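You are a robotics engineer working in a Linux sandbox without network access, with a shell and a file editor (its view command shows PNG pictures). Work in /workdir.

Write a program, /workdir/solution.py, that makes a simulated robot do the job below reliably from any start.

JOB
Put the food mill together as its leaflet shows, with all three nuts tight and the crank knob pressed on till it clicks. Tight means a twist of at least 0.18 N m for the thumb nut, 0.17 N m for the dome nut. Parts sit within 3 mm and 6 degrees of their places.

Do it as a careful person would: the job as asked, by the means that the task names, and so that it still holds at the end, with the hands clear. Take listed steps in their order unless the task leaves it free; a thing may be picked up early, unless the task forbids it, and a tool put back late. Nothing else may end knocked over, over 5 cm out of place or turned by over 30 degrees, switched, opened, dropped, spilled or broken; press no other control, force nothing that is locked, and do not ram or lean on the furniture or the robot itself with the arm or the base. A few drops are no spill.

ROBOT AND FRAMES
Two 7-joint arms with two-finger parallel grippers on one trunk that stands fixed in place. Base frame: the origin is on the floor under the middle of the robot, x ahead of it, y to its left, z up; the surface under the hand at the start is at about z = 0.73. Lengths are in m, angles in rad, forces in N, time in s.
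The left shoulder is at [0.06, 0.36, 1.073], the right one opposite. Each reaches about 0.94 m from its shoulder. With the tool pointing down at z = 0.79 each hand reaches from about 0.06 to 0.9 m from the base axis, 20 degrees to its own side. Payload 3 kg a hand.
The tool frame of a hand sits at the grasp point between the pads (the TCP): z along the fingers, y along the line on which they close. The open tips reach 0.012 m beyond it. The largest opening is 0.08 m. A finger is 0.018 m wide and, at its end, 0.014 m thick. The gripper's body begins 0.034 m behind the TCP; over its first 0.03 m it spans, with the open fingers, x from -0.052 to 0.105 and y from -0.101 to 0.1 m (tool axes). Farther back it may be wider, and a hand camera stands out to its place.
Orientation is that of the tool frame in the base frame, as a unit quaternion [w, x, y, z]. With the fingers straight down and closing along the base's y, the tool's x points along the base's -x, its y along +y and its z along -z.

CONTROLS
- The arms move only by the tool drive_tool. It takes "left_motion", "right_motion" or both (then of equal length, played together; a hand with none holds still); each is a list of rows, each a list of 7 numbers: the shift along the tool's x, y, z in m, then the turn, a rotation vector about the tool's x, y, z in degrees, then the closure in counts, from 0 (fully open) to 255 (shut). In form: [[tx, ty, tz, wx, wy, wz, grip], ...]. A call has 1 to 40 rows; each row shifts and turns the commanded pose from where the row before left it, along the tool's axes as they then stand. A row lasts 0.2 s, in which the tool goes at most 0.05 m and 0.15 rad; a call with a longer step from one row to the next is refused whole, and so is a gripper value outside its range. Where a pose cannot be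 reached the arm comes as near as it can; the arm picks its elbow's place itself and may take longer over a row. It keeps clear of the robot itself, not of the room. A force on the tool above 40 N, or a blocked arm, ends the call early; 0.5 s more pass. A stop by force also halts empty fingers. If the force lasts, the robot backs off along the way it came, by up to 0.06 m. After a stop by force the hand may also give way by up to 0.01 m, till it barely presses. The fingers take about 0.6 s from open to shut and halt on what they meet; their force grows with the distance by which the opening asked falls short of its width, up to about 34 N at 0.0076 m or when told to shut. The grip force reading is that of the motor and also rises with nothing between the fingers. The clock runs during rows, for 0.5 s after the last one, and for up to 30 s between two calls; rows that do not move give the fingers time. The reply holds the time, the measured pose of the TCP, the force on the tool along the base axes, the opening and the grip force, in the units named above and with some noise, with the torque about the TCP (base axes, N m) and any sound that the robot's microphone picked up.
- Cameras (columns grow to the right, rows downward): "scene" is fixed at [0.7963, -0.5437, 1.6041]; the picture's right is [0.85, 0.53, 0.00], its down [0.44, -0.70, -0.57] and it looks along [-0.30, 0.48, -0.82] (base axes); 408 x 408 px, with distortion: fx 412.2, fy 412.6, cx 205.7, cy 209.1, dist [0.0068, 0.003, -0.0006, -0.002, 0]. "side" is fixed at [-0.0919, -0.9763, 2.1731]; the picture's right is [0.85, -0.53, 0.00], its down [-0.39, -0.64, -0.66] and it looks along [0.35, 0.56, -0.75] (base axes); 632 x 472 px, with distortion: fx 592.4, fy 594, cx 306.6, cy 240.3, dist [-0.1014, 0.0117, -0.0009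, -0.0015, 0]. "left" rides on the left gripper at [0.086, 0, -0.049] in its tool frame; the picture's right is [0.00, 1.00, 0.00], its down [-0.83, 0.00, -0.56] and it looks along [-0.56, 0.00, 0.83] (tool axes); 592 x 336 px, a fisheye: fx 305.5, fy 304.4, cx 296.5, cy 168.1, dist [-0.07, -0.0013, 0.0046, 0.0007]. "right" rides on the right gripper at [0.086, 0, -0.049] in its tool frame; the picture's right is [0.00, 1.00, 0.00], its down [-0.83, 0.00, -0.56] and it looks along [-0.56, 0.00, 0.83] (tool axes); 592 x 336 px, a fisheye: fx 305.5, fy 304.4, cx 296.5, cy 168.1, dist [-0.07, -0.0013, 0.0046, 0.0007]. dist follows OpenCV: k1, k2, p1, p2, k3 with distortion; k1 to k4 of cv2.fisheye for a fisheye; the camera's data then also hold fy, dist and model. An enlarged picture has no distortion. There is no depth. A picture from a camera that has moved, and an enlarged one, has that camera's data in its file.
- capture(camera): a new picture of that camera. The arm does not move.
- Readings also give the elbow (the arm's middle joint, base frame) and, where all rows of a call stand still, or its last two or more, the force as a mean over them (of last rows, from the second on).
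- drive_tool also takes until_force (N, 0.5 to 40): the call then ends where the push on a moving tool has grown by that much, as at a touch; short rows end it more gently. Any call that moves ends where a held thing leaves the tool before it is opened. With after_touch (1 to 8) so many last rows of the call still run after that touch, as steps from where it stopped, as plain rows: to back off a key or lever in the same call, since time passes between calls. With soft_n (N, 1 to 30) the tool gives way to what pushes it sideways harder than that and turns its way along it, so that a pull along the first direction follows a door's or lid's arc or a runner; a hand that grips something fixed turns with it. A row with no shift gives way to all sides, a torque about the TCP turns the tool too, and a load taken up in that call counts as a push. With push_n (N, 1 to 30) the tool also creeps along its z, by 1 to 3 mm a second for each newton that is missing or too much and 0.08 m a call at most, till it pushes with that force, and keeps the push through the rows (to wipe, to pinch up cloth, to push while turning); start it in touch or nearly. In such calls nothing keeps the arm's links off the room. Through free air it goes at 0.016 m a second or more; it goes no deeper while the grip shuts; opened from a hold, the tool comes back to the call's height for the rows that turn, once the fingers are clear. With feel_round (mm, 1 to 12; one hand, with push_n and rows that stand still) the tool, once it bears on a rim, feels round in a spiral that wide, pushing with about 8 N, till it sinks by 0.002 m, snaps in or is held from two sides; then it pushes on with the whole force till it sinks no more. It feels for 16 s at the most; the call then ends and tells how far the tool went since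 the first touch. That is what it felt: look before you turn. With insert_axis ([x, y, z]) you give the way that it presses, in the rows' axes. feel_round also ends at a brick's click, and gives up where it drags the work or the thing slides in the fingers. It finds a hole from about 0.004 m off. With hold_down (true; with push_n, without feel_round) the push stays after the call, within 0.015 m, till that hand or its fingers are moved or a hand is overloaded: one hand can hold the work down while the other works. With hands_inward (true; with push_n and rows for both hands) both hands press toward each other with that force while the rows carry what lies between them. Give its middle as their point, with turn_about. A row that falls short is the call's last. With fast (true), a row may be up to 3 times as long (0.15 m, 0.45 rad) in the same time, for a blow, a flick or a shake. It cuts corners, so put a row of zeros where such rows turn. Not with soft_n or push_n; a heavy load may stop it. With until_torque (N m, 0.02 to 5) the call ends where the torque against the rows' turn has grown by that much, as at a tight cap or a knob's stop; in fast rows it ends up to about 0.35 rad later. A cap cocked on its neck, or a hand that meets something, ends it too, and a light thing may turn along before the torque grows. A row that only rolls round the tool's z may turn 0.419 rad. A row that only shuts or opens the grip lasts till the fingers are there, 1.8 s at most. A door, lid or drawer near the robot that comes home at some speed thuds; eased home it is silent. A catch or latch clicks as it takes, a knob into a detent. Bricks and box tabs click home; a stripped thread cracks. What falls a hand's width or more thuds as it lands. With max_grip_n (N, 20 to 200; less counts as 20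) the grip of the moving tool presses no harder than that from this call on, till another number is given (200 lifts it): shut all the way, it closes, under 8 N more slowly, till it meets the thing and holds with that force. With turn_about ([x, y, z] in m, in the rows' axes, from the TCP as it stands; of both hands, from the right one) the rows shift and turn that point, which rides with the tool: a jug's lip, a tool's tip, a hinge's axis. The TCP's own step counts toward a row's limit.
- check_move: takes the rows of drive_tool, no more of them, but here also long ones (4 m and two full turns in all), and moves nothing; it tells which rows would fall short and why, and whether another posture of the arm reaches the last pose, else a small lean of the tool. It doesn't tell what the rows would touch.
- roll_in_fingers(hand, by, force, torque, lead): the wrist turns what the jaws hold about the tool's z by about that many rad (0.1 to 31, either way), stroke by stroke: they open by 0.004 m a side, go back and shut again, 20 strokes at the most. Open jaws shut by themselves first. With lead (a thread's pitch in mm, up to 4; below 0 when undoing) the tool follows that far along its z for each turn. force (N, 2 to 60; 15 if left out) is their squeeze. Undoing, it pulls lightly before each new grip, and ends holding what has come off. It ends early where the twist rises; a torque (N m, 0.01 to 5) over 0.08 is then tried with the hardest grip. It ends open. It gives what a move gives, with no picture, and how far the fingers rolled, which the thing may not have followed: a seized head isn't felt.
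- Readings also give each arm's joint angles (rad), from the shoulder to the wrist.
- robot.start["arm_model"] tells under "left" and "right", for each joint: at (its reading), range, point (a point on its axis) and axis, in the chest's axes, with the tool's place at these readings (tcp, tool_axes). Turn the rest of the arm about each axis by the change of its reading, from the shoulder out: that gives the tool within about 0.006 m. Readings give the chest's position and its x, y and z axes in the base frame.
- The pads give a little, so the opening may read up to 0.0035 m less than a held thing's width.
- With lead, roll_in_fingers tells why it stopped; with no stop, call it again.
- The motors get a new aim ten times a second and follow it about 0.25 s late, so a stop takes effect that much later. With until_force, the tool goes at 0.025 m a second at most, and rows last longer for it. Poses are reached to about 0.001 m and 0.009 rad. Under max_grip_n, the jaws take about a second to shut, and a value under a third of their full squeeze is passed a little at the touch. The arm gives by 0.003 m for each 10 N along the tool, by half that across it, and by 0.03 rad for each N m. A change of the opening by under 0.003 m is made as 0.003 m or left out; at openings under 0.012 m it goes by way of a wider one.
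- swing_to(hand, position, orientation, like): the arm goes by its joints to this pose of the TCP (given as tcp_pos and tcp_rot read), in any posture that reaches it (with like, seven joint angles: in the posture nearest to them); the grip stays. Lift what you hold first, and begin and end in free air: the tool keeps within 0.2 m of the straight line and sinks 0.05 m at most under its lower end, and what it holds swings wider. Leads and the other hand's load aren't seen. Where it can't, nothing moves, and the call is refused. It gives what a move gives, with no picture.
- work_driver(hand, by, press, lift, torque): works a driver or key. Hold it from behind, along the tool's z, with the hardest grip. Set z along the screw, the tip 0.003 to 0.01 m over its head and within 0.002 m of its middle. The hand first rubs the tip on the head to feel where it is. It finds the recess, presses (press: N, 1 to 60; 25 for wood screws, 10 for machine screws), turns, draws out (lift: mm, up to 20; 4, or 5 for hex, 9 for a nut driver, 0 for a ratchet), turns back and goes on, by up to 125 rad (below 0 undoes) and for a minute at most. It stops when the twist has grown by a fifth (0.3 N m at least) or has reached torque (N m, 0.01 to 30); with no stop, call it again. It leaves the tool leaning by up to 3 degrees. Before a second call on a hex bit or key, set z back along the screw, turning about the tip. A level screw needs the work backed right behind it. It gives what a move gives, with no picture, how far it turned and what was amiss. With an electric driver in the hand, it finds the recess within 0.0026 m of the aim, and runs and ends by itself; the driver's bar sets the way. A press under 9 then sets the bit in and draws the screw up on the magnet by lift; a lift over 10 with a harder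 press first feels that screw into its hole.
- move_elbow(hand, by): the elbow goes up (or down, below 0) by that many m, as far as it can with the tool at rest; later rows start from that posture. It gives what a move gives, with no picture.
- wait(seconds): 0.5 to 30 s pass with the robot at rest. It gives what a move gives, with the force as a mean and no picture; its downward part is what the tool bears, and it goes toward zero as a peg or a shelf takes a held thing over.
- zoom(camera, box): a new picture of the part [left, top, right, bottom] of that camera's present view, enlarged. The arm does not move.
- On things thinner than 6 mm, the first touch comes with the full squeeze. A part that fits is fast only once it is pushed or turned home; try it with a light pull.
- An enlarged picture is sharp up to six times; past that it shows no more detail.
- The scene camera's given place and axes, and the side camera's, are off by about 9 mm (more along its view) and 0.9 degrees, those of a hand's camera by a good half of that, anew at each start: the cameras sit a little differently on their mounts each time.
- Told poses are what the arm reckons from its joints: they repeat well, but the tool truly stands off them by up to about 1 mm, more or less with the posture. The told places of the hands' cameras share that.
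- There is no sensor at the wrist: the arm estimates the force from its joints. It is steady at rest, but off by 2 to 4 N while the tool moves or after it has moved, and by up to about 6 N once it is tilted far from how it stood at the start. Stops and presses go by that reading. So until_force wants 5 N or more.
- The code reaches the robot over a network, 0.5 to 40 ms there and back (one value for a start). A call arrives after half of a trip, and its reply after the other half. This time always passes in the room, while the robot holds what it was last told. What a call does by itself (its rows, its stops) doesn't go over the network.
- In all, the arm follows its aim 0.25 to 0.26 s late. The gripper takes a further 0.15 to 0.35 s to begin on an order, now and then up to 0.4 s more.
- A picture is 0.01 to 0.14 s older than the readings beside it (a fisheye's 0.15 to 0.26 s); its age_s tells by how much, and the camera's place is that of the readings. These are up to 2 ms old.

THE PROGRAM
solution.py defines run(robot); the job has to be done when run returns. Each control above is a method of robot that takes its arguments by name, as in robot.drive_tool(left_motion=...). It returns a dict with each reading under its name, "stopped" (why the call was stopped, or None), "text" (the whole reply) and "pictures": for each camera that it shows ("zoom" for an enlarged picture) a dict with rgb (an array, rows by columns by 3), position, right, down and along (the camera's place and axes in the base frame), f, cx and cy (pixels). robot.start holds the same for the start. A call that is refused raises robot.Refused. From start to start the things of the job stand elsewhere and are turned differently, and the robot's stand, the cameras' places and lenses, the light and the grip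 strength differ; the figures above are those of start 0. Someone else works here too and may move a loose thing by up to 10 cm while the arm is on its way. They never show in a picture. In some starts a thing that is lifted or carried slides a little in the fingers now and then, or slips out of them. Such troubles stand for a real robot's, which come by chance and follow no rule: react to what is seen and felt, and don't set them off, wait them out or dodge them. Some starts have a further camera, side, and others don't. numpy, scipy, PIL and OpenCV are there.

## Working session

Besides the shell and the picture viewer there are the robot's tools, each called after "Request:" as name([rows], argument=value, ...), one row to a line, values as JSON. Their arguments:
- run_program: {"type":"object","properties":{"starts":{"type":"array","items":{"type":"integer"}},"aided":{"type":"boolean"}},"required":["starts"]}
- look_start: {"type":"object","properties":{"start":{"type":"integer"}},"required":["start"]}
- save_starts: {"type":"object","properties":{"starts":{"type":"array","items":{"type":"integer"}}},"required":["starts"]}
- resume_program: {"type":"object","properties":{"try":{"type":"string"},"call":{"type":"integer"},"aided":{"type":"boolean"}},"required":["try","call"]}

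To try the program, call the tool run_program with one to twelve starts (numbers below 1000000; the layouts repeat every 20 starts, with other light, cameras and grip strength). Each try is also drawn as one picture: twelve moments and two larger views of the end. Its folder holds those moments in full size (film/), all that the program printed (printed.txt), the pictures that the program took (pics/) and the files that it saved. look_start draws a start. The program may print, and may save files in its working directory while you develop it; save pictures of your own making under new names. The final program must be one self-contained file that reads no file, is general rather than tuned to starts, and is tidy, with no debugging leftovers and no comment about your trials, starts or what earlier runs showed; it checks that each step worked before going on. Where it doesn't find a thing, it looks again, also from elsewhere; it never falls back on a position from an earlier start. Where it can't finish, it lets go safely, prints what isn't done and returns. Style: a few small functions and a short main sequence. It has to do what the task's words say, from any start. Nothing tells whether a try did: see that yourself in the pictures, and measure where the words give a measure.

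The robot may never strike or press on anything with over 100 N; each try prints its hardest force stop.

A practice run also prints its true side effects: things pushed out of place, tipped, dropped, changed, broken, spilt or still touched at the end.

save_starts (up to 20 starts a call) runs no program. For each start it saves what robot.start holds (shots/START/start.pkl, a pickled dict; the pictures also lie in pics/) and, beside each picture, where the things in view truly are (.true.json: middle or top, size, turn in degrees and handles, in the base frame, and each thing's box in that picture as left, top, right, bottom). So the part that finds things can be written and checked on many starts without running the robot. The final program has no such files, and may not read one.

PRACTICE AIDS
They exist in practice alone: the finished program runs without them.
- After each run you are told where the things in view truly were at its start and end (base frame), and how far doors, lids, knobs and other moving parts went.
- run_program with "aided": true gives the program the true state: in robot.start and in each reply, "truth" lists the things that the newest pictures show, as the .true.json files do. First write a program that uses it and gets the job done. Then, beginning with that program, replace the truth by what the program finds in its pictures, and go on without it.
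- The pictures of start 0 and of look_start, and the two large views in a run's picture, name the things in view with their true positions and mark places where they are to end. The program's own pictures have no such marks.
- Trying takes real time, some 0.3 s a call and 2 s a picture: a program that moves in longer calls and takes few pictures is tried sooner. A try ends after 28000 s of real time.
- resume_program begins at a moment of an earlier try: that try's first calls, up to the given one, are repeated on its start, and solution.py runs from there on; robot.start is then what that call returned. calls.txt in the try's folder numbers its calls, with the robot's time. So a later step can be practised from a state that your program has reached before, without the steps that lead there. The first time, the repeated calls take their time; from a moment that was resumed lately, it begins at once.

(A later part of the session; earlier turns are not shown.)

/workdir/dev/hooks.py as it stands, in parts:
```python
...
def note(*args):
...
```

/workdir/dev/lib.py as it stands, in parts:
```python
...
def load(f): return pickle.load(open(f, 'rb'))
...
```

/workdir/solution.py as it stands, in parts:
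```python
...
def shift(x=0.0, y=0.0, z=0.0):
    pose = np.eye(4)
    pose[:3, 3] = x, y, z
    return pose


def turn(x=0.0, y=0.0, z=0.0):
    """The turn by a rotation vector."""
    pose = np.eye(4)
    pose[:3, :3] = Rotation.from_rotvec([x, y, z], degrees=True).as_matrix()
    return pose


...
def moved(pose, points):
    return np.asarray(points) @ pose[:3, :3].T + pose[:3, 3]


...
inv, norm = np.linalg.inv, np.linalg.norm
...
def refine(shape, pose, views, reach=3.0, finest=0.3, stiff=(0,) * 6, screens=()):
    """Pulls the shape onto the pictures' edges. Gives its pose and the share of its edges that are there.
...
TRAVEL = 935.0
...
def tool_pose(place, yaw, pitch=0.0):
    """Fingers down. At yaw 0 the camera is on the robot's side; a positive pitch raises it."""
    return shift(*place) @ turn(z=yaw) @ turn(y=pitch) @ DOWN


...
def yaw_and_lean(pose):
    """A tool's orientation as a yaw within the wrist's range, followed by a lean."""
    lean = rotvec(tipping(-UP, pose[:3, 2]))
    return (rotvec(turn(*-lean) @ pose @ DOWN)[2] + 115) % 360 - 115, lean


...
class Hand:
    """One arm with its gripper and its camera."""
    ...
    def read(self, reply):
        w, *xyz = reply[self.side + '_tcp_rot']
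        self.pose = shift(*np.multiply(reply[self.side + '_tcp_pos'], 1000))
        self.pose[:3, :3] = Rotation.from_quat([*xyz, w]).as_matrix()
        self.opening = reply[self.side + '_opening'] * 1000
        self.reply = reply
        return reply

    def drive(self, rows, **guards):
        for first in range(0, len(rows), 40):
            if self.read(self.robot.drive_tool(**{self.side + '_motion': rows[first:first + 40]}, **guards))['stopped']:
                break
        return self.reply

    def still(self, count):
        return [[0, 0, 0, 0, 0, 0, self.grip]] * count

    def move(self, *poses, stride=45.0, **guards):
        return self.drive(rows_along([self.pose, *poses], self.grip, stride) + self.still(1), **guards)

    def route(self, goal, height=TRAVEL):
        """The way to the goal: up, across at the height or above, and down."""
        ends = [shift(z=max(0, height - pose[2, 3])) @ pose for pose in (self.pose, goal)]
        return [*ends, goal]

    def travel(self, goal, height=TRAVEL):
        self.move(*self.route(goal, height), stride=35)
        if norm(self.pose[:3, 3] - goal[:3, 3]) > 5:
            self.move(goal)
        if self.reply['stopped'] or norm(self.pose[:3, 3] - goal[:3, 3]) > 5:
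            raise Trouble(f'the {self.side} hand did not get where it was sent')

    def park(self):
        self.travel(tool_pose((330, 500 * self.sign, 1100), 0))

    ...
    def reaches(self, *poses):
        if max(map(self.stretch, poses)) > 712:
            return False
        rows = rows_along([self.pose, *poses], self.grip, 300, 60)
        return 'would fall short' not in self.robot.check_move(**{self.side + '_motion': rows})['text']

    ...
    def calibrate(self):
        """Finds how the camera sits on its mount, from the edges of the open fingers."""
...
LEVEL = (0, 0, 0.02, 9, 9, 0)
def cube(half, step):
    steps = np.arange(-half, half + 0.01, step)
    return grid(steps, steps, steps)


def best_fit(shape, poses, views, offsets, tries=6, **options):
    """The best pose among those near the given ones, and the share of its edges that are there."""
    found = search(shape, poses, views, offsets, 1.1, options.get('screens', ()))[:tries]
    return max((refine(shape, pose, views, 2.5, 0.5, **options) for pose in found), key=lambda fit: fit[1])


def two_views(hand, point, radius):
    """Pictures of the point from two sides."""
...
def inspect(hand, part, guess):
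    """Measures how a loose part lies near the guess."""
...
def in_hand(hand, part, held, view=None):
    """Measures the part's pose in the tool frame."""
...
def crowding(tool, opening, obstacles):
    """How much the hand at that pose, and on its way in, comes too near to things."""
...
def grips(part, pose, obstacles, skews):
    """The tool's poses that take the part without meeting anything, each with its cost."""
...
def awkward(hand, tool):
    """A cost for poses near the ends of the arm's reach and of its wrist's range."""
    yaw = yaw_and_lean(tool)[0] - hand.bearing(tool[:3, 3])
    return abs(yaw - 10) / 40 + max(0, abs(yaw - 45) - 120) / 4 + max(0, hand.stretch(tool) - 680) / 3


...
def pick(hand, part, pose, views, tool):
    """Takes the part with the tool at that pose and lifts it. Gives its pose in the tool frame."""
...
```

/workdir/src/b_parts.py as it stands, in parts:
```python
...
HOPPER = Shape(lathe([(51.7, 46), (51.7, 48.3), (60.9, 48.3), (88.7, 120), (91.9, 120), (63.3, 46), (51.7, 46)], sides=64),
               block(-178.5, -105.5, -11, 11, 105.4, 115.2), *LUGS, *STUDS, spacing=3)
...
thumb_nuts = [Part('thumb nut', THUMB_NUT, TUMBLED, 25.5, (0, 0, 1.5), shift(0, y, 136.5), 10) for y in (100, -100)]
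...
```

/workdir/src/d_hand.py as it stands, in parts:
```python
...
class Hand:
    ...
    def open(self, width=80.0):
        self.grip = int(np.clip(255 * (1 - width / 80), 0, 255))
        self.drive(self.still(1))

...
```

```bash
cd /workdir; cat runs/008_start11/log.txt; cat dev/lib.py; cat dev/s1.py; ls runs/008_start11 | head -50
```

```text
cal 0.96
cal 0.93
ring right -65 0.13 551.92 [0.175, -5.411]
ring right 5 1.03 474.03 [1.745, -4.189]
ring right 75 0.88 493.06 [2.967, -2.793]
ring right 145 0.54 583.65 [4.189, -1.396]
ring right 215 0.26 624.76 [5.411, -0.349]
ring left -65 0.63 458.13 [2.793, -3.142]
ring left 5 1.33 435.69 [5.236, -2.793]
ring left 75 0.50 507.26 [5.236, -0.349]
ring left 145 14.79 577.78 [5.76, 0.0]
ring left 215 163.21 556.15 [5.76, 0.0]
mill [ 503.09 -149.77  731.26]/[-0.  -0.  -2.2] 0.81 #1
inspect sieve disc [525.27 225.5  752.72]/[-0.2  0.1 -0.1] 0.76 #2
plan 50.55 45 (np.float64(63.79080441328628), array([-0.17,  0.15,  0.  ])) (np.float64(57.822774892600364), array([-0., -0.,  0.]))
pregrasp sieve disc [525.06 225.49 752.43]/[-0.6  0.3 48.2] 0.94 [-0.15  0.16 -0.29]/[-0.4  0.3 -0.6] #3
at grasp [ 0.45  0.13 -0.06]/[0. 0. 0.] None
closed 16.90
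in hand sieve disc [524.94 225.59 780.36]/[ 0.2 -0.2 49.1] 0.80 [0.38 0.16 2.18]/[ 0.1 -0.6 -0.3] #4
in hand sieve disc [ 504.12 -150.07  870.74]/[ 0.2 -0.1 44.4] 0.90 [-0.01 -0.   -0.08]/[ 0.1  0.2 -1.3] #5
hover [ 503.08 -149.43  731.38]/[-0.  -0.  -2.8] 0.63 #6
above [ 503.1 -150.4  831. ] F [-1.0, 0.4, 1.9] T [-0.02, -0.25, 0.02] op 16.90 None | 
down [ 503.2 -150.3  817.6] F [1.6, -0.8, -0.2] T [0.01, 0.13, -0.1] op 16.90 stopped in row 13 (right hand): the force on the tool changed by as much as was asked; the commanded pose now lies on the row's line, as far along as the tool got | 
rel [ 0.11 -0.46 11.68]
open [ 503.  -150.8  817.8] F [-0.6, 0.3, -0.1] T [-0.14, -0.17, -0.07] op 27.70 None | 
mill [ 503.39 -149.89  731.02]/[-0.  -0.  -2.1] 0.71 #7
seated [ 503.28 -151.24  783.83]/[ 0.3  0.1 42.8] 0.71 [-0.06 -1.35 52.81]/[ 0.3  0.1 44.9] #8
inspect paddle rotor [525.5   75.03 794.38]/[-0.1 -0.1 89.3] 0.93 #9
plan 0.44 0 (np.float64(44.2648070784245), array([ 0.03, -0.11,  0.  ])) (np.float64(42.91018898422425), array([-0., -0.,  0.]))
pregrasp paddle rotor [525.45  74.85 794.3 ]/[ 0.  -0.1 89.3] 0.93 [-0.19  0.04 -0.08]/[ 0.1 -0.1  0. ] #10
at grasp [-0.41 -0.16 -0.4 ]/[ 0.2  0.1 -0.3] None
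closed 11.90
in hand paddle rotor [524.74  74.69 822.4 ]/[-0.4 -0.1 90. ] 0.90 [ 0.21 -0.14  1.8 ]/[ 0.3 -0.1 -0.8] #11
in hand paddle rotor [ 503.48 -150.4   908.3 ]/[-0.  -0.2 88. ] 0.93 [ 0.14  0.04 -0.1 ]/[-0.  -0.1 -0.1] #12
hover [ 503.02 -149.8   729.47]/[-0.  -0.  -2.2] 0.75 #13
above [ 504.2 -148.8  882.5] F [-0.4, -0.1, -0.8] T [0.04, -0.08, -0.05] op 11.90 None | 
down [ 504.5 -148.4  862.1] F [-0.2, 1.0, 4.8] T [-0.13, 0.13, 0.01] op 11.90 None | 
rel [ 0.5   1.02 -2.52]
open [ 504.5 -148.4  862.1] F [0.2, 1.6, 2.0] T [-0.11, 0.12, 0.01] op 22.00 None | 
mill [ 503.43 -149.76  730.81]/[-0.  -0.  -2.1] 0.67 #14
seated [ 503.75 -149.7   832.76]/[-0.1  0.  88.1] 0.88 [  0.31   0.07 101.95]/[-0.1  0.  90.2] #15
inspect cross bar [425.59 150.23 754.62]/[-0.4 -0.4 90. ] 0.97 #16
plan 2.34 0 (np.float64(90.0419711472091), array([ 0.01, -0.5 ,  0.  ])) (np.float64(87.86718247944393), array([-0., -0.,  0.]))
pregrasp cross bar [425.33 150.14 754.96]/[-0.2 -0.2 90. ] 0.98 [-0.09  0.26  0.35]/[ 0.2  0.  -0. ] #17
at grasp [-0.36 -0.5   0.47]/[0.2 0.2 0.2] None
closed 27.00
in hand cross bar [424.66 149.48 783.24]/[ 0.5  0.3 90.4] 0.97 [-0.13 -0.61  1.79]/[-0.5 -0.   0. ] #18
in hand cross bar [ 502.91 -149.8   913.3 ]/[ 0.6  0.  87.8] 0.92 [-0.01 -0.    0.07]/[-0.6  0.  -0.1] #19
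hover [ 502.93 -149.56  729.8 ]/[-0.  -0.  -1.9] 0.76 #20
above [ 501.7 -179.5  904.7] F [-0.9, 1.8, -0.6] T [-0.27, -0.01, -0.01] op 27.00 None | 
down [ 502.2 -179.8  881.1] F [-1.1, 0.4, -0.8] T [-0.1, 0.03, 0.11] op 27.00 stopped in row 19 (right hand): the force on the tool changed by as much as was asked; the commanded pose now lies on the row's line, as far along as the tool got | 
rel [ 0.01 -0.29 13.2 ]
open [ 502.3 -179.9  881.2] F [0.0, 0.2, 1.9] T [0.0, 0.06, 0.08] op 38.20 None | 
mill [ 503.52 -149.82  730.75]/[-0.   0.  -2.1] 0.58 #21
seated [ 503.87 -149.93  859.63]/[-1.4 -0.9 87.8] 0.90 [  0.35  -0.1  128.88]/[-1.4 -1.  89.9] #22
import pickle, sys, time, glob, os
for f in sorted(glob.glob('/workdir/src/*.py')): exec(open(f).read())
np.set_printoptions(precision=2, suppress=True, linewidth=200)
def load(f): return pickle.load(open(f, 'rb'))
def data(s): return load(sorted(glob.glob(f'/workdir/runs/00[6-8]_start{s}/D.pkl'))[-1])
def mkview(d): return View(d['pic'], d['camera'], d['screens'])
def truth(D):
    T = {}
    for t in D['truth']:
        if 'centre' in t: T[t['name'] + '2' * (t['name'] in T)] = t
    return T
def tile(ims, out, cols=4, size=450):
    ims = [cv2.resize(i, None, fx=size / max(i.shape[:2]), fy=size / max(i.shape[:2]), interpolation=cv2.INTER_AREA if size < max(i.shape[:2]) else cv2.INTER_CUBIC) for i in ims]
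    h, w = max(i.shape[0] for i in ims), max(i.shape[1] for i in ims)
    M = np.zeros(((len(ims) + cols - 1) // cols * h, cols * w, 3), np.uint8)
    for k, i in enumerate(ims): M[k // cols * h:k // cols * h + i.shape[0], k % cols * w:k % cols * w + i.shape[1]] = i
    cv2.imwrite('/workdir/v/' + out, M[..., ::-1])
def draw(view, items, crop=None, up=1, text='', screens=()):
    im = cv2.resize(view.rgb, None, fx=up, fy=up, interpolation=cv2.INTER_CUBIC); allp = []
    for shape, pose in items:
        P = view.edges(shape, pose, screens)[0]; px = (view.pixels(P) + .5) * up - .5; allp.append(px)
        for u in px: cv2.circle(im, tuple((u * 16).astype(int)), 16, (0, 255, 0), -1, cv2.LINE_AA, 4)
    if crop and len(np.concatenate(allp)):
        a = np.concatenate(allp); c = (a.min(0) + a.max(0)) / 2; h = (a.max(0) - a.min(0)).max() / 2 * crop
        im = cv2.getRectSubPix(im, (int(2 * h), int(2 * h)), tuple(map(float, c)))
    if text: cv2.putText(im, text, (3, int(im.shape[0] / 18)), 0, im.shape[0] / 550, (255, 255, 0), max(1, im.shape[0] // 300))
    return im
from lib import *
def survey_views(s):
    D=data(s); return [mkview(D[f's{h}{k}']) for h in 'rl' for k in range(4)],D
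X0,Y0,CELL,NX,NY=180,-520,2.,360,540
def homog(view,z):
    K=np.array([[view.focal,0,view.middle[0]],[0,view.focal,view.middle[1]],[0,0,1]]); R=view.camera[:3,:3].T
    return K@R@np.array([[0,CELL,X0-view.eye[0]],[CELL,0,Y0-view.eye[1]],[0,0,z-view.eye[2]]])
def flat(view,image,z): return cv2.warpPerspective(image,homog(view,z),(NY,NX),flags=cv2.INTER_LINEAR|cv2.WARP_INVERSE_MAP)
def free_mask(view):
    m=np.ones(view.rgb.shape[:2],np.float32); m[:3]=m[-3:]=m[:,:3]=m[:,-3:]=0
    for tri in view.pixels(view.screens[0][:72]).clip(-5000,5000): cv2.fillConvexPoly(m,tri.astype(np.int32),0)
    return cv2.erode(m,np.ones((9,9)))
def cloud(views):
    heights=np.r_[728:790:3,791:1005:5]
    prep=[]
    for v in views:
        im=cv2.GaussianBlur(np.log(v.rgb.astype('f4').mean(2)+15),(0,0),1.2); d=im-cv2.GaussianBlur(im,(0,0),3.5)
        d=d/np.sqrt(cv2.GaussianBlur(d*d,(0,0),3)+0.015**2); m=free_mask(v)
        prep.append(np.dstack([d*m,d*d*m,m]))
    vol=[]
    for z in heights:
        t=sum(flat(v,p,z) for v,p in zip(views,prep)); n=t[...,2]
        sc=(t[...,0]**2-t[...,1])/np.maximum(n*(n-1),12)
        vol.append(cv2.GaussianBlur(sc,(0,0),1.5))
    vol=np.array(vol)
    best=[np.max([cv2.warpPerspective(sc,homog(v,z),(592,592)) for sc,z in zip(vol,heights)],0) for v in views]
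    k,i,j=np.nonzero(vol>.25); P=np.c_[X0+CELL*i,Y0+CELL*j,heights[k]]; sc=vol[k,i,j]
    riv=np.array([sample(b,v.pixels(P)) for b,v in zip(best,views)])
    ok=((riv>0)&(sc>.9*riv)).sum(0)>=.75*(riv>0).sum(0)
    return P[ok],sc[ok]
if __name__=='__main__':
    ims=[]
    for s in (4,10,19):
        V,D=survey_views(s); t=time.time(); P,sc=cloud(V); print(len(P),time.time()-t)
        H=np.zeros((NX,NY)); o=np.argsort(P[:,2]); H[((P[o,0]-X0)/CELL).astype(int),((P[o,1]-Y0)/CELL).astype(int)]=P[o,2]
        im=cv2.applyColorMap((np.sqrt((H-725).clip(0,280)/280)*255).astype('u1'),cv2.COLORMAP_TURBO)[...,::-1]*(H>0)[...,None]
        A=np.array([np.where(flat(v,free_mask(v),740)[...,None]>.9,flat(v,v.rgb.astype('f4'),740),np.nan) for v in V])
        ims+=[np.nan_to_num(np.nanmedian(A,0)).astype('u1'),im.astype('u1')]
    tile(ims,'a.png',2,900)
calls.txt
film
film.png
log.txt
n001.jpg
n001.pkl
n002.jpg
n002.pkl
n003.jpg
n003.pkl
n004.jpg
n004.pkl
n005.jpg
n005.pkl
n006.jpg
n006.pkl
n007.jpg
n007.pkl
n008.jpg
n008.pkl
n009.jpg
n009.pkl
n010.jpg
n010.pkl
n011.jpg
n011.pkl
n012.jpg
n012.pkl
n013.jpg
n013.pkl
n014.jpg
n014.pkl
n015.jpg
n015.pkl
n016.jpg
n016.pkl
n017.jpg
n017.pkl
n018.jpg
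n018.pkl
n019.jpg
n019.pkl
n020.jpg
n020.pkl
n021.jpg
n021.pkl
n022.jpg
n022.pkl
pics
printed.txt
```

View /workdir/runs/008_start3/film.png

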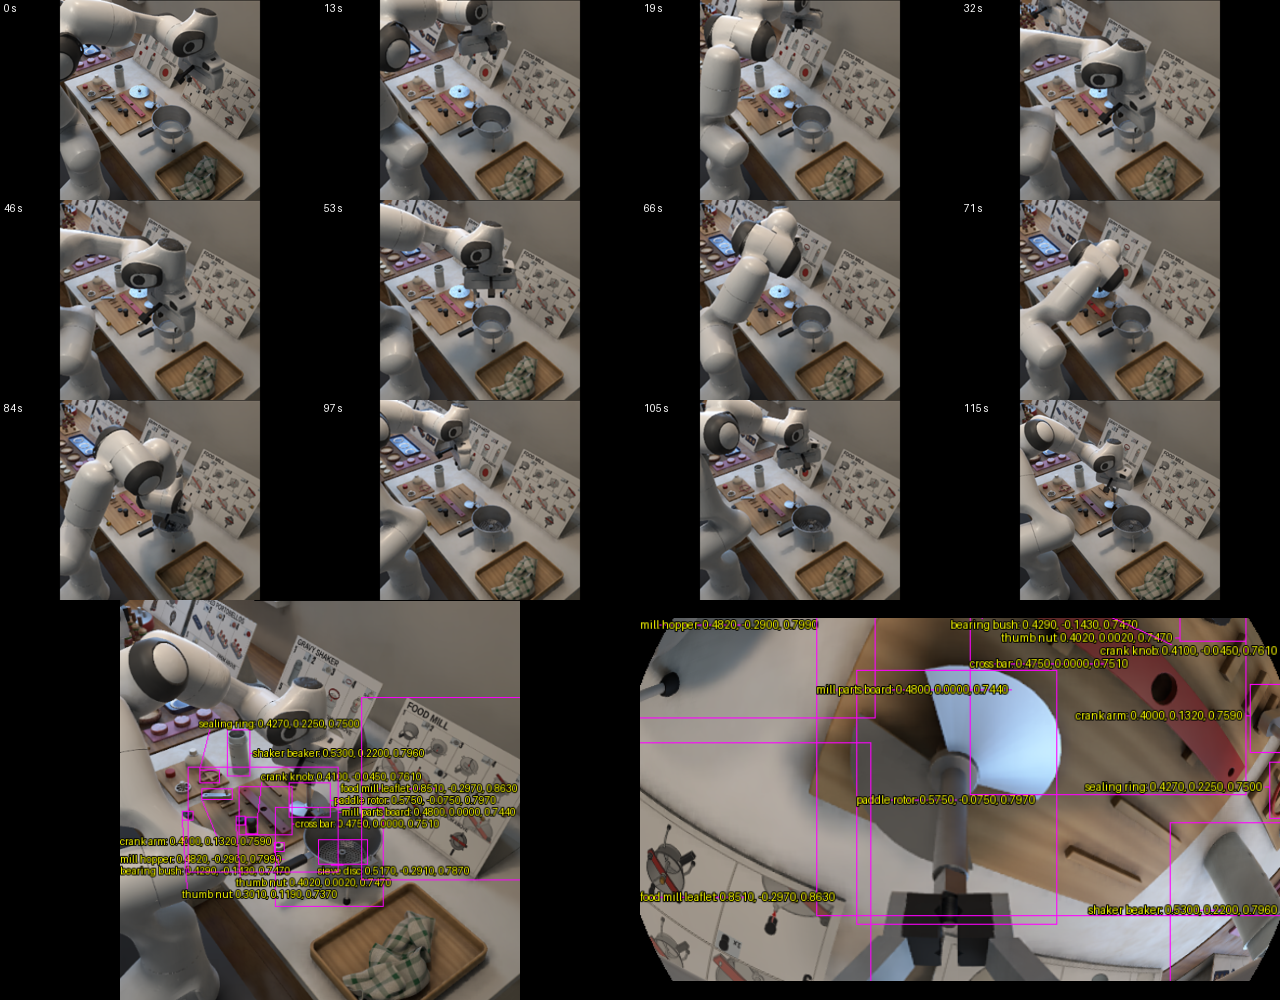

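```bash
cd /workdir; cat > dev/t2.py <<'EOF'
from lib import *
import json
for s in (2,5,18):
    f=f'/workdir/shots/{s}/start.pkl'
    S=load(f)
    T={}
    for j in glob.glob(f'/workdir/shots/{s}/pics/*.true.json'):
        J=json.load(open(j))
        for t in (J if isinstance(J,list) else J.get('things',J)):
            if 'centre' in t: T[(t['name'],tuple(t['centre']))]=t
    print(s)
    for (n,c),t in sorted(T.items()):
        if any(k in n for k in ('mill h','sieve','rotor','bar','bush','nut','crank')): print('  ',n,c,t.get('yaw'),t.get('size'),{k:v for k,v in t.items() if k not in('name','centre','yaw','size','box','top')})
EOF
cd dev; python t2.py; cat ../runs/008_start11/printed.txt | head; tail -3 ../runs/008_start11/calls.txt
```

```text
2
   bearing bush (0.517, -0.025, 0.747) -149.0 [0.025, 0.024, 0.015] {'tilt': 0, 'foot_top_z': [0.74, 0.755]}
   crank arm (0.507, 0.194, 0.763) -70.0 [0.088, 0.021, 0.03] {'tilt': 0, 'foot_top_z': [0.748, 0.778]}
   crank knob (0.51, 0.055, 0.761) 90.0 [0.028, 0.028, 0.042] {'tilt': 0, 'foot_top_z': [0.74, 0.782]}
   cross bar (0.575, 0.1, 0.751) -90.0 [0.226, 0.028, 0.006] {'tilt': 0, 'foot_top_z': [0.748, 0.754]}
   dome nut (0.434, 0.012, 0.748) 4.0 [0.025, 0.024, 0.017] {'tilt': 0, 'foot_top_z': [0.74, 0.757]}
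   mill hopper (0.561, -0.188, 0.799) -89.0 [0.226, 0.289, 0.139] {'tilt': 0, 'foot_top_z': [0.73, 0.869]}
   paddle rotor (0.675, 0.025, 0.797) -90.0 [0.112, 0.112, 0.105] {'tilt': 0, 'foot_top_z': [0.744, 0.849]}
   sieve disc (0.675, 0.175, 0.757) 90.0 [0.12, 0.12, 0.019] {'tilt': 0, 'foot_top_z': [0.748, 0.767]}
   thumb nut (0.405, 0.22, 0.74) -83.0 [0.026, 0.025, 0.015] {'tilt': 25, 'foot_top_z': [0.727, 0.752]}
   thumb nut (0.426, 0.112, 0.747) -106.0 [0.026, 0.025, 0.015] {'tilt': 0, 'foot_top_z': [0.74, 0.755]}
5
   bearing bush (0.56, 0.04, 0.747) 90.0 [0.025, 0.024, 0.015] {'tilt': 0, 'foot_top_z': [0.74, 0.755]}
   crank arm (0.56, 0.221, 0.763) -90.0 [0.088, 0.021, 0.03] {'tilt': 0, 'foot_top_z': [0.748, 0.778]}
   crank knob (0.56, 0.105, 0.761) 90.0 [0.028, 0.028, 0.042] {'tilt': 0, 'foot_top_z': [0.74, 0.782]}
   cross bar (0.625, 0.15, 0.751) -90.0 [0.226, 0.028, 0.006] {'tilt': 0, 'foot_top_z': [0.748, 0.754]}
   dome nut (0.446, 0.21, 0.738) -105.0 [0.025, 0.024, 0.017] {'tilt': 0, 'foot_top_z': [0.73, 0.747]}
   mill hopper (0.666, -0.131, 0.799) -89.0 [0.226, 0.289, 0.139] {'tilt': 0, 'foot_top_z': [0.73, 0.869]}
   paddle rotor (0.725, 0.075, 0.797) -90.0 [0.112, 0.112, 0.105] {'tilt': 0, 'foot_top_z': [0.744, 0.849]}
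   sieve disc (0.725, 0.225, 0.757) 90.0 [0.12, 0.12, 0.019] {'tilt': 0, 'foot_top_z': [0.748, 0.767]}
   thumb nut (0.492, 0.294, 0.747) 99.0 [0.026, 0.025, 0.015] {'tilt': 0, 'foot_top_z': [0.74, 0.755]}
   thumb nut (0.503, 0.031, 0.747) 2.0 [0.026, 0.025, 0.015] {'tilt': 0, 'foot_top_z': [0.74, 0.755]}
18
   bearing bush (0.456, -0.041, 0.747) 98.0 [0.025, 0.024, 0.015] {'tilt': 0, 'foot_top_z': [0.74, 0.755]}
   crank arm (0.437, 0.263, 0.745) 179.0 [0.088, 0.021, 0.03] {'tilt': 0, 'foot_top_z': [0.73, 0.76]}
   crank knob (0.41, 0.055, 0.761) 90.0 [0.028, 0.028, 0.042] {'tilt': 0, 'foot_top_z': [0.74, 0.782]}
   cross bar (0.475, 0.1, 0.751) -90.0 [0.226, 0.028, 0.006] {'tilt': 0, 'foot_top_z': [0.748, 0.754]}
   dome nut (0.302, 0.055, 0.738) -163.0 [0.025, 0.024, 0.017] {'tilt': 0, 'foot_top_z': [0.73, 0.747]}
   mill hopper (0.471, -0.195, 0.799) -90.0 [0.226, 0.289, 0.139] {'tilt': 0, 'foot_top_z': [0.73, 0.869]}
   paddle rotor (0.575, 0.025, 0.797) -90.0 [0.112, 0.112, 0.105] {'tilt': 0, 'foot_top_z': [0.744, 0.849]}
   sieve disc (0.575, 0.175, 0.757) 90.0 [0.12, 0.12, 0.019] {'tilt': 0, 'foot_top_z': [0.748, 0.767]}
   thumb nut (0.35, 0.254, 0.742) -176.0 [0.026, 0.025, 0.015] {'tilt': 49, 'foot_top_z': [0.727, 0.756]}
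   thumb nut (0.351, 0.047, 0.747) -152.0 [0.026, 0.025, 0.015] {'tilt': 0, 'foot_top_z': [0.74, 0.755]}
116 166.3 s check_move
117 170.0 s drive_tool
118 170.0 s zoom
```

```bash
cd /workdir; sed -i 's/^BUSH = .*/BUSH = Shape(lathe([(6.4, 7.5), (12.45, 7.5), (12.45, -1), (9, -1), (9, -6.5), (8, -7.5), (6.4, -7.5), (6.4, 7.5)]))/' src/b_parts.py
cat >> dev/hooks.py <<'EOF'
def say(hand, what):
    r = hand.reply; note(what, 't', r['time_s'], hand.pose[:3, 3], 'F', r[hand.side + '_force'], 'T', r[hand.side + '_ft_torque'], 'op', hand.opening, r['stopped'], '|', r['text'].split('time_s')[0][:600].replace('\n', ' '), {k: v for k, v in r.items() if not (k.startswith(('left', 'right', 'chest')) or k in ('text', 'pictures', 'truth', 'stopped', 'time_s'))})
def truths(reply):
    T = {}
    for t in reply['truth']:
        if 'centre' in t: T[t['name'] + '2' * (t['name'] in T)] = t
    return T
EOF
cat > dev/e7.py <<'EOF'
def guess_of(T, name, dz=0, yaw=0): return shift(*np.array(T[name]['centre']) * 1e3) @ shift(z=dz) @ turn(z=yaw)
def bring(R, part, guess, mill, seat, extra=()):
    for k in range(3):
        pose, views = inspect(R, part, guess)
        obstacles = np.concatenate([moved(mill, HOPPER.points), *extra])
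        options = []
        for cost, crowd, tool in grips(part, pose, obstacles, range(-part.skew, part.skew + 1, 5)):
            for a in part.turns:
                goal = seat @ turn(z=a) @ inv(pose) @ tool
                c2 = crowding(shift(z=16 * (part is sieve_disc)) @ goal, part.width + 10, obstacles) if a % 45 == 0 else 99
                options.append((cost + crowd + c2 + awkward(R, tool) + awkward(R, goal), a, tool, goal))
        options.sort(key=lambda o: o[0])
        cost, a, tool, goal = next(o for o in options if R.reaches(*R.route(o[2]), shift(z=150) @ o[2], shift(z=100) @ o[3], o[3]))
        note('plan', cost, a, yaw_and_lean(tool), yaw_and_lean(goal))
        try:
            held = pick(R, part, pose, views, tool)
            goal = seat @ turn(z=a) @ inv(held)
            R.travel(shift(z=part.entry + 20 + 40 * (part is paddle_rotor)) @ goal, TRAVEL + 40 * (part is paddle_rotor))
            held = in_hand(R, part, held)
            return seat @ turn(z=a) @ inv(held), held, a
        except Trouble as e:
            note('trouble', e); R.open(part.width + 12); R.move(shift(z=80) @ R.pose)
def press(R, force, **kw): R.drive(R.still(3), push_n=force, **kw); say(R, f'press {force} {kw}')
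def check(R, mill, part, seat, others):
    V = two_views(R, moved(mill, (0, 0, 120)), 125)
    sc = [moved(p, s.faces) for s, p in others]
    mill2, share = refine(HOPPER, mill, V, 2, .5, LEVEL, sc); note('mill', mill2, share, V, HOPPER)
    p, share = best_fit(part.shape, [mill2 @ inv(mill) @ seat], V, cube(4.5, 1.5), screens=[moved(mill2, HOPPER.faces), *sc]); note('seated', p, share, V, part.shape, inv(mill2) @ p)
    others.append((part.shape, p))
    return mill2, p
def run(robot):
    R, L = hands = Hand(robot, 'right'), Hand(robot, 'left')
    for h in hands: note('cal', h.calibrate())
    L.park()
    T = truths(robot.start)
    mill = guess_of(T, 'mill hopper', 0, T['mill hopper']['yaw'] + 90) @ shift(36, 0, -69)
    V = two_views(R, moved(mill, (-20, 0, 100)), 150)
    mill, share = best_fit(HOPPER, [mill], V, cube(4.5, 1.5), stiff=LEVEL); note('mill', mill, share, V, HOPPER)
    others = []
    for part, name, dz, yaw in ((sieve_disc, 0, -6, 0), (paddle_rotor, 0, -3, 90), (cross_bar, 0, 3, 90), (bearing_bush, 0, 0, 0), (thumb_nuts[0], 0, 0, 0), (thumb_nuts[1], 'thumb nut2', 0, 0)):
        goal, held, a = bring(R, part, guess_of(T, name or part.name, dz, yaw), mill, mill @ part.seat)
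        if part is sieve_disc:
            R.move(shift(z=25) @ goal, stride=10); R.move(shift(z=15) @ goal, stride=1.5, until_force=7)
        else:
            R.move(shift(z=part.entry + 3) @ goal, stride=10); say(R, 'above')
            R.move(shift(z=-4) @ goal, stride=1.5, until_force=7)
        say(R, 'down'); note('rel', R.pose[:3, 3] - goal[:3, 3])
        if part in thumb_nuts:
            for k in range(3):
                R.read(robot.roll_in_fingers(hand='right', by=31, force=15, torque=0.25, lead=1)); say(R, 'roll'); note('rel', R.pose[:3, 3] - goal[:3, 3])
        elif part is not sieve_disc and R.pose[2, 3] - goal[2, 3] > 1.5:
            press(R, 10, feel_round=4); note('rel', R.pose[:3, 3] - goal[:3, 3])
        R.open(part.width + 10); R.move(shift(z=100) @ R.pose)
        mill, p = check(R, mill, part, mill @ part.seat @ turn(z=a), others)
        pickle.dump(dict(mill=mill, R=R.mount, L=L.mount, T=T, others=[p for _, p in others]), open('state.pkl', 'wb'))
EOF
cat src/*.py dev/hooks.py dev/e7.py > solution.py; python -c "import ast;ast.parse(open('solution.py').read())"
```

```text
(no output)
```

Request:
run_program(starts=[2,18], aided=true)

```text
start 2: the program ran to its end; ended at 587 s after 179 calls; force stops 0; side effects: none; picture: runs/009_start2/film.png
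truly, at the start (base frame, m): mill hopper middle [0.561, -0.188, 0.799], turned -89.0 degrees; sieve disc middle [0.675, 0.175, 0.757], turned 90.0 degrees; paddle rotor middle [0.675, 0.025, 0.797], turned -90.0 degrees; cross bar middle [0.575, 0.1, 0.751], turned -90.0 degrees; bearing bush middle [0.517, -0.025, 0.747], turned -149.0 degrees; crank arm middle [0.507, 0.194, 0.763], turned -70.0 degrees; thumb nut middle [0.405, 0.22, 0.74], turned -83.0 degrees; thumb nut middle [0.426, 0.112, 0.747], turned -106.0 degrees; dome nut middle [0.434, 0.012, 0.748], turned 4.0 degrees; crank knob middle [0.51, 0.055, 0.761], turned 90.0 degrees; shaker beaker middle [0.63, 0.32, 0.796], turned -90.0 degrees; sealing ring middle [0.527, 0.325, 0.75], turned 90.0 degrees; mixing wheel middle [0.442, 0.325, 0.754], turned 90.0 degrees; mill parts board middle [0.58, 0.1, 0.744], turned -90.0 degrees; shaker lid middle [0.527, 0.418, 0.766], turned 90.0 degrees; drying board middle [0.487, 0.37, 0.739], turned -90.0 degrees
truly, at the end (base frame, m): mill hopper middle [0.558, -0.191, 0.799], turned -92.0 degrees; sieve disc middle [0.594, -0.192, 0.787], turned -36.0 degrees; paddle rotor middle [0.593, -0.192, 0.835], turned -91.0 degrees; cross bar middle [0.594, -0.193, 0.856], turned -92.0 degrees; bearing bush middle [0.594, -0.192, 0.86], turned -79.0 degrees; crank arm middle [0.507, 0.194, 0.763], turned -70.0 degrees; thumb nut middle [0.597, -0.093, 0.866], turned -49.0 degrees; thumb nut middle [0.59, -0.292, 0.866], turned -159.0 degrees; dome nut middle [0.434, 0.012, 0.748], turned 4.0 degrees; crank knob middle [0.51, 0.055, 0.761], turned 90.0 degrees; spout cap middle [0.442, 0.41, 0.748], turned 90.0 degrees; goat cheese round middle [0.417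, 0.623, 0.748], turned 90.0 degrees; tea towel middle [0.538, -0.479, 0.759], its own corners [[0.687, -0.434, 0.737], [0.55, -0.457, 0.737], [0.418, -0.553, 0.748], [0.509, -0.492, 0.788]], 19% lying open; wooden tray middle [0.56, -0.455, 0.747], turned -90.0 degrees; shaker lid middle [0.527, 0.418, 0.766], turned 90.0 degrees; mixing wheel middle [0.442, 0.325, 0.754], turned 90.0 degrees

start 18: the program crashed; ended at 404 s after 174 calls; force stops 0; side effects: none; picture: runs/009_start18/film.png
truly, at the start (base frame, m): mill hopper middle [0.471, -0.195, 0.799], turned -90.0 degrees; sieve disc middle [0.575, 0.175, 0.757], turned 90.0 degrees; paddle rotor middle [0.575, 0.025, 0.797], turned -90.0 degrees; cross bar middle [0.475, 0.1, 0.751], turned -90.0 degrees; bearing bush middle [0.456, -0.041, 0.747], turned 98.0 degrees; crank arm middle [0.437, 0.263, 0.745], turned 179.0 degrees; thumb nut middle [0.351, 0.047, 0.747], turned -152.0 degrees; thumb nut middle [0.35, 0.254, 0.742], turned -176.0 degrees; dome nut middle [0.302, 0.055, 0.738], turned -163.0 degrees; crank knob middle [0.41, 0.055, 0.761], turned 90.0 degrees; shaker beaker middle [0.53, 0.32, 0.796], turned -90.0 degrees; tea towel middle [0.438, -0.479, 0.759], its own corners [[0.587, -0.434, 0.737], [0.45, -0.457, 0.737], [0.318, -0.553, 0.748], [0.409, -0.492, 0.788]], 19% lying open; sealing ring middle [0.427, 0.325, 0.75], turned 90.0 degrees; mill parts board middle [0.48, 0.1, 0.744], turned -90.0 degrees; wooden tray middle [0.46, -0.455, 0.747], turned -90.0 degrees; shaker lid middle [0.427, 0.418, 0.766], turned 90.0 degrees
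truly, at the end (base frame, m): mill hopper middle [0.47, -0.195, 0.799], turned -90.0 degrees; sieve disc middle [0.506, -0.195, 0.787], turned 79.0 degrees; paddle rotor middle [0.506, -0.196, 0.835], turned -89.0 degrees; cross bar middle [0.506, -0.195, 0.856], turned -90.0 degrees; bearing bush middle [0.506, -0.195, 0.86], turned 165.0 degrees; crank arm middle [0.437, 0.263, 0.745], turned 179.0 degrees; thumb nut middle [0.506, -0.095, 0.866], turned 42.0 degrees; thumb nut middle [0.35, 0.254, 0.742], turned -176.0 degrees; dome nut middle [0.302, 0.055, 0.738], turned -163.0 degrees; crank knob middle [0.41, 0.055, 0.761], turned 90.0 degrees; mixing wheel middle [0.342, 0.325, 0.754], turned 90.0 degrees; sealing ring middle [0.427, 0.325, 0.75], turned 90.0 degrees; mill parts board middle [0.48, 0.1, 0.744], turned -90.0 degrees; shaker beaker middle [0.53, 0.32, 0.796], turned -90.0 degrees; drying board middle [0.387, 0.37, 0.739], turned -90.0 degrees; shaker lid middle [0.427, 0.418, 0.766], turned 90.0 degrees
Traceback (most recent call last):
  File "solution.py", line 685, in run
    goal, held, a = bring(R, part, guess_of(T, name or part.name, dz, yaw), mill, mill @ part.seat)
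                    ~~~~~^^^^^^^^^^^^^^^^^^^^^^^^^^^^^^^^^^^^^^^^^^^^^^^^^^^^^^^^^^^^^^^^^^^^^^^^^^
  File "solution.py", line 657, in bring
    cost, a, tool, goal = next(o for o in options if R.reaches(*R.route(o[2]), shift(z=150) @ o[2], shift(z=100) @ o[3], o[3]))
                          ~~~~^^^^^^^^^^^^^^^^^^^^^^^^^^^^^^^^^^^^^^^^^^^^^^^^^^^^^^^^^^^^^^^^^^^^^^^^^^^^^^^^^^^^^^^^^^^^^^^^^
StopIteration
```

```bash
cd /workdir; sed -n '/^inspect cross/,$p' runs/009_start2/log.txt | cut -c1-520; echo; sed -n '/^inspect bearing/,$p' runs/009_start18/log.txt | grep -v '^in hand\|^pregr\|^closed\|^at grasp' | cut -c1-420
```

```text
inspect cross bar [575.03 100.18 753.69]/[-1.  -0.5 89.8] 0.99 #14
plan 3.14 0 (np.float64(89.77427732419528), array([-0.29, -0.93,  0.  ])) (np.float64(91.23432360572241), array([0., 0., 0.]))
pregrasp cross bar [575.   100.2  753.35]/[-1.  -0.4 89.7] 0.97 [ 0.03  0.03 -0.34]/[ 0.1  0.1 -0. ] #15
at grasp [ 0.44 -0.03 -0.1 ]/[-0.  -0.  -0.1] None
closed 27.30
in hand cross bar [575.32  99.73 782.75]/[ 0.1  0.2 89.9] 0.97 [ 0.6  -0.11  0.6 ]/[-1.  -0.3 -0.2] #16
in hand cross bar [ 594.74 -187.83  913.27]/[-0.1 -0.4 91. ] 0.95 [-0.   -0.04  0.04]/[ 0.2 -0.1  0.1] #17
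above t 118.30 [ 597.1 -216.6  902.6] F [-2.8, -0.8, -0.2] T [0.03, -0.17, 0.16] op 27.30 None |  {}
down t 124.30 [ 597.7 -217.2  865.3] F [-1.5, -1.1, 2.6] T [0.11, -0.12, 0.14] op 27.30 stopped in row 28 (right hand): the force on the tool changed by as much as was asked; the commanded pose now lies on the row's line, as far along as the tool got |  {'stopped in row 28 (right hand)': "the force on the tool changed by as much as was asked; the commanded pose now lies on the row's line, as far along as the tool got"}
rel [ 0.78  0.2  -0.97]
mill [ 596.49 -187.46  729.89]/[0.  0.  1.3] 0.75 #18
seated [ 596.83 -187.37  858.93]/[-0.7 -0.4 91.5] 0.86 [  0.34   0.08 129.04]/[-0.7 -0.4 90.2] #19
inspect bearing bush [516.65 -25.13 747.38]/[   0.4    0.5 -130. ] 0.97 #20
plan 2.21 315 (np.float64(-28.818979733946065), array([ 0.46, -0.11,  0.  ])) (np.float64(31.340951019044525), array([0., 0., 0.]))
pregrasp bearing bush [516.71 -24.94 746.84]/[  0.6   0.1 -72.7] 0.99 [-0.2   0.01 -0.54]/[ 0.2  0.1 31.1] #21
at grasp [-0.11  0.67  0.34]/[-0.1 -0.3  0. ] None
closed 24.00
in hand bearing bush [516.59 -24.46 776.61]/[  -0.6    0.8 -104.2] 0.92 [0.24 0.79 0.45]/[0.6 0.6 0.5] #22
in hand bearing bush [ 596.76 -187.29  914.13]/[  0.1   0.3 -49.5] 0.96 [ 0.16 -0.02 -0.03]/[-0.  -0.1  6. ] #23
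above t 160.80 [ 597.3 -186.8  908.9] F [-1.8, -1.5, 0.2] T [-0.02, -0.1, 0.18] op 23.10 None |  {}
down t 167.00 [ 597.5 -186.4  871.6] F [-1.7, -2.3, -0.5] T [0.27, -0.06, 0.13] op 23.10 stopped in row 28 (right hand): the force on the tool changed by as much as was asked; the commanded pose now lies on the row's line, as far along as the tool got |  {'stopped in row 28 (right hand)': "the force on the tool changed by as much as was asked; the commanded pose now lies on the row's line, as far along as the tool got"}
rel [ 0.51  0.93 -0.47]
mill [ 596.64 -187.24  729.93]/[0.  0.  1.3] 0.86 #24
seated [ 597.18 -187.36  860.14]/[  -0.2   -0.6 -107.4] 0.94 [  0.53  -0.13 130.21]/[  -0.2   -0.6 -108.7] #25
inspect thumb nut [405.13 219.35 740.72]/[  41.3    1.9 -174.6] 0.77 #26
plan 1.89 225 (np.float64(2.951752866121268), array([  1.37, -26.59,   0.  ])) (np.float64(46.261139996798676), array([0., 0., 0.]))
pregrasp thumb nut [405.39 219.54 739.3 ]/[-37.4  -9.4 158.1] 0.75 [ 0.4  -0.18 -1.39]/[ -1.1   0.3 -20.9] #27
at grasp [ 0.63 -0.4  -0.49]/[-0.2  0.2  0.2] None
closed 25.10
in hand thumb nut [406.72 218.89 767.69]/[-38.3  -3.7 168.9] 0.85 [-0.75 -0.24  1.42]/[0.4 0.8 9.8] #28
in hand thumb nut [595.02 -86.55 897.82]/[  -1.8   -0.8 -133.8] 0.90 [ 0.61  0.04 -0.58]/[-0.2  1.4 -0. ] #29
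above t 203.70 [594.1 -87.7 889.8] F [-3.0, -2.3, -0.6] T [0.19, -0.25, 0.18] op 25.10 None |  {}
down t 206.10 [593.8 -87.5 881.4] F [-3.2, -1.6, 0.5] T [0.04, -0.41, 0.18] op 25.10 stopped in row 9 (right hand): the force on the tool changed by as much as was asked; the commanded pose now lies on the row's line, as far along as the tool got |  {'stopped in row 9 (right hand)': "the force on the tool changed by as much as was asked; the commanded pose now lies on the row's line, as far along as the tool got"}
rel [-0.14  0.42  4.61]
roll t 271.50 [593.8 -87.  878.9] F [-0.5, -2.0, -1.7] T [0.26, -0.06, 0.05] op 39.40 None |  {'fingers rolled': 18.326, 'strokes': 7}
rel [-0.14  0.92  2.11]
roll t 333.40 [595.2 -87.4 875.4] F [-1.8, -1.7, -0.4] T [-0.01, -0.18, -0.01] op 38.50 None |  {'fingers rolled': 15.708, 'strokes': 6}
rel [ 1.26  0.52 -1.39]
roll t 377.90 [595.8 -87.1 875.3] F [-2.7, -3.1, -0.2] T [0.34, -0.16, 0.02] op 38.30 the twist at the wrist rose to the torque asked for |  {'fingers rolled': 3.683, 'strokes': 5}
rel [ 1.86  0.82 -1.49]
mill [ 597.83 -186.75  729.84]/[0. 0. 1.] 0.85 #30
seated [595.83 -87.1  865.99]/[  1.7   1.7 168.6] 0.88 [ -0.26  99.67 136.14]/[  1.7   1.7 167.6] #31
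inspect thumb nut [425.58 111.7  747.48]/[ -2.2  -0.8 -58.3] 0.67 #32
plan 0.74 45 (np.float64(66.26232242760193), array([-2.25,  0.35,  0.  ])) (np.float64(31.002315113695545), array([0., 0., 0.]))
pregrasp thumb nut [425.51 111.49 747.05]/[-1.1  1.5 93.4] 0.83 [-0.2   0.04 -0.44]/[-0.1 -0.6 12.1] #33
at grasp [-0.79  0.31 -0.09]/[-0.   0.1 -0.1] None
closed 24.60
in hand thumb nut [425.99 112.06 776.22]/[-1.5  0.7 81.2] 0.87 [-0.89  0.43  0.98]/[ 0.4 -1.  -0. ] #34
in hand thumb nut [ 598.44 -287.59  895.  ]/[ 0.7 -0.2 45.9] 0.83 [-0.1  -0.13  0.12]/[-0.6 -0.3 -0. ] #35
above t 414.10 [ 599.9 -285.7  889.5] F [-2.3, -2.2, 0.3] T [0.18, -0.08, 0.13] op 24.60 None |  {}
down t 416.10 [ 599.3 -287.   880.9] F [-2.5, -2.5, 1.5] T [0.12, -0.15, 0.27] op 24.60 stopped in row 7 (right hand): the force on the tool changed by as much as was asked; the commanded pose now lies on the row's line, as far along as the tool got |  {'stopped in row 7 (right hand)': "the force on the tool changed by as much as was asked; the commanded pose now lies on the row's line, as far along as the tool got"}
rel [-0.13 -0.18  4.35]
roll t 480.30 [ 598.4 -287.   878.7] F [-1.8, -2.7, 0.5] T [0.25, -0.14, 0.07] op 39.40 None |  {'fingers rolled': 17.977, 'strokes': 7}
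rel [-1.03 -0.18  2.15]
roll t 543.50 [ 593.4 -290.9  877. ] F [-2.4, -2.6, 0.4] T [0.28, -0.25, 0.07] op 38.50 None |  {'fingers rolled': 16.232, 'strokes': 6}
rel [-6.03 -4.08  0.45]
roll t 577.90 [ 591.3 -291.8  876.2] F [-2.8, -1.7, -1.2] T [0.3, -0.15, 0.15] op 38.50 the twist at the wrist rose to the torque asked for |  {'fingers rolled': 3.211, 'strokes': 4}
rel [-8.13 -4.98 -0.35]
mill [ 597.94 -187.07  729.88]/[0.  0.  0.4] 0.30 #36
seated [ 591.66 -290.61  865.24]/[  7.4 -11.3  14.4] 0.56 [  -6.96 -103.49  135.36]/[  7.4 -11.3  14. ] #37

inspect bearing bush [456.46 -41.45 746.66]/[ 0.1 -0.3 26. ] 0.93 #23
plan 4.69 270 (np.float64(-35.78739800252052), array([ 0.13, -0.28,  0.  ])) (np.float64(29.632563142976238), array([0., 0., 0.]))
above t 180.20 [ 506.4 -196.   910.2] F [0.6, -0.7, 2.5] T [0.13, 0.05, 0.05] op 23.80 None |  {}
down t 186.40 [ 507.8 -195.8  871.7] F [-1.6, -0.6, 4.4] T [0.02, -0.11, 0.02] op 23.80 stopped in row 28 (right hand): the force on the tool changed by as much as was asked; the commanded pose now lies on the row's line, as far along as the tool got |  {'stopped in row 28 (right hand)': "the force on the tool changed by as much as was asked; the commanded pose now lies on the row's line, as far along as the tool got
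rel [ 1.31  0.39 -0.78]
mill [ 506.43 -196.08  729.71]/[ 0.   0.  -0.3] 0.86 #27
seated [ 506.6  -196.97  860.06]/[   0.    -0.9 -136.7] 0.94 [  0.17  -0.88 130.35]/[   0.    -0.9 -136.4] #28
inspect thumb nut [351.16  45.97 748.07]/[-1.6  1.1 66.1] 0.74 #29
plan 0.72 45 (np.float64(89.03072585104388), array([-1.79,  0.03,  0.  ])) (np.float64(44.66345931460913), array([0., 0., 0.]))
above t 218.20 [506.8 -96.4 889.3] F [-0.3, -0.8, 3.1] T [0.03, -0.07, 0.11] op 24.80 None |  {}
down t 220.10 [507.3 -95.4 884.1] F [1.3, -0.4, 2.9] T [0.01, 0.26, 0.11] op 24.80 stopped in row 7 (right hand): the force on the tool changed by as much as was asked; the commanded pose now lies on the row's line, as far along as the tool got |  {'stopped in row 7 (right hand)': "the force on the tool changed by as much as was asked; the commanded pose now lies on the row's line, as far along as the tool got"}
rel [0.22 0.66 7.88]
roll t 282.50 [506.5 -95.7 883.6] F [0.0, -0.6, 2.1] T [0.11, 0.05, 0.12] op 39.20 None |  {'fingers rolled': 17.628, 'strokes': 7}
rel [-0.58  0.36  7.38]
roll t 343.80 [506.  -96.  880.7] F [0.0, 0.4, 3.5] T [0.0, 0.01, 0.07] op 38.10 None |  {'fingers rolled': 15.708, 'strokes': 6}
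rel [-1.08  0.06  4.48]
roll t 386.70 [505.3 -95.3 880. ] F [1.0, -1.1, 1.9] T [0.18, 0.18, 0.15] op 37.80 the twist at the wrist rose to the torque asked for |  {'fingers rolled': 5.603, 'strokes': 5}
rel [-1.78  0.76  3.78]
mill [ 505.74 -195.67  729.72]/[-0.   0.   0.1] 0.84 #33
seated [505.36 -96.15 866.18]/[-0.9  2.1 89.5] 0.89 [ -0.22  99.52 136.46]/[-0.9  2.1 89.4] #34
inspect thumb nut [350.41 252.83 742.69]/[-43.7  31.1  72.5] 0.80 #35
```

```bash
cd /workdir; python - <<'EOF'
src=open('dev/e7.py').read()
open('dev/common.py','w').write(src[:src.index('def run(robot)')])
EOF
cp runs/009_start2/state.pkl dev/state2.pkl
python - <<'EOF'
import pickle
S=pickle.load(open('/workdir/dev/state2.pkl','rb'))
import numpy as np
open('/workdir/dev/state2.py','w').write('from numpy import array\nS='+repr(S).replace('np.float64','float')+'\n')
EOF
cat > dev/e8.py <<'EOF'
def tr(R):
    T = truths(R.robot.capture(camera='scene')); T.update(truths(R.robot.capture(camera='right')))
    note('   truth', [(k[:9], t['centre'], t['yaw']) for k, t in T.items() if k.startswith(('thumb', 'mill h'))])
def run(robot):
    R, L = hands = Hand(robot, 'right'), Hand(robot, 'left')
    R.mount, L.mount, mill = S['R'], S['L'], S['mill']
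    R.open(40)
    V = two_views(R, moved(mill, (0, 0, 120)), 135)
    mill, share = best_fit(HOPPER, [mill @ turn(z=a) for a in range(-6, 7, 2)], V, cube(12, 2), stiff=LEVEL); note('mill', mill, share, V, HOPPER)
    tool = tool_pose(moved(mill, (0, -100, 146)), 45)
    R.travel(shift(z=30) @ tool); R.move(tool, stride=5); tr(R)
    for tq in (0.25, 0.3, 0.35, 0.4, 0.5, 0.6, 0.8, 1.0):
        R.read(robot.roll_in_fingers(hand='right', by=2, force=15, torque=tq, lead=1)); say(R, f'roll {tq}'); tr(R)
EOF
cat src/*.py dev/hooks.py dev/common.py dev/state2.py dev/e8.py > solution.py; python -c "import ast;ast.parse(open('solution.py').read())"
```

```text
(no output)
```

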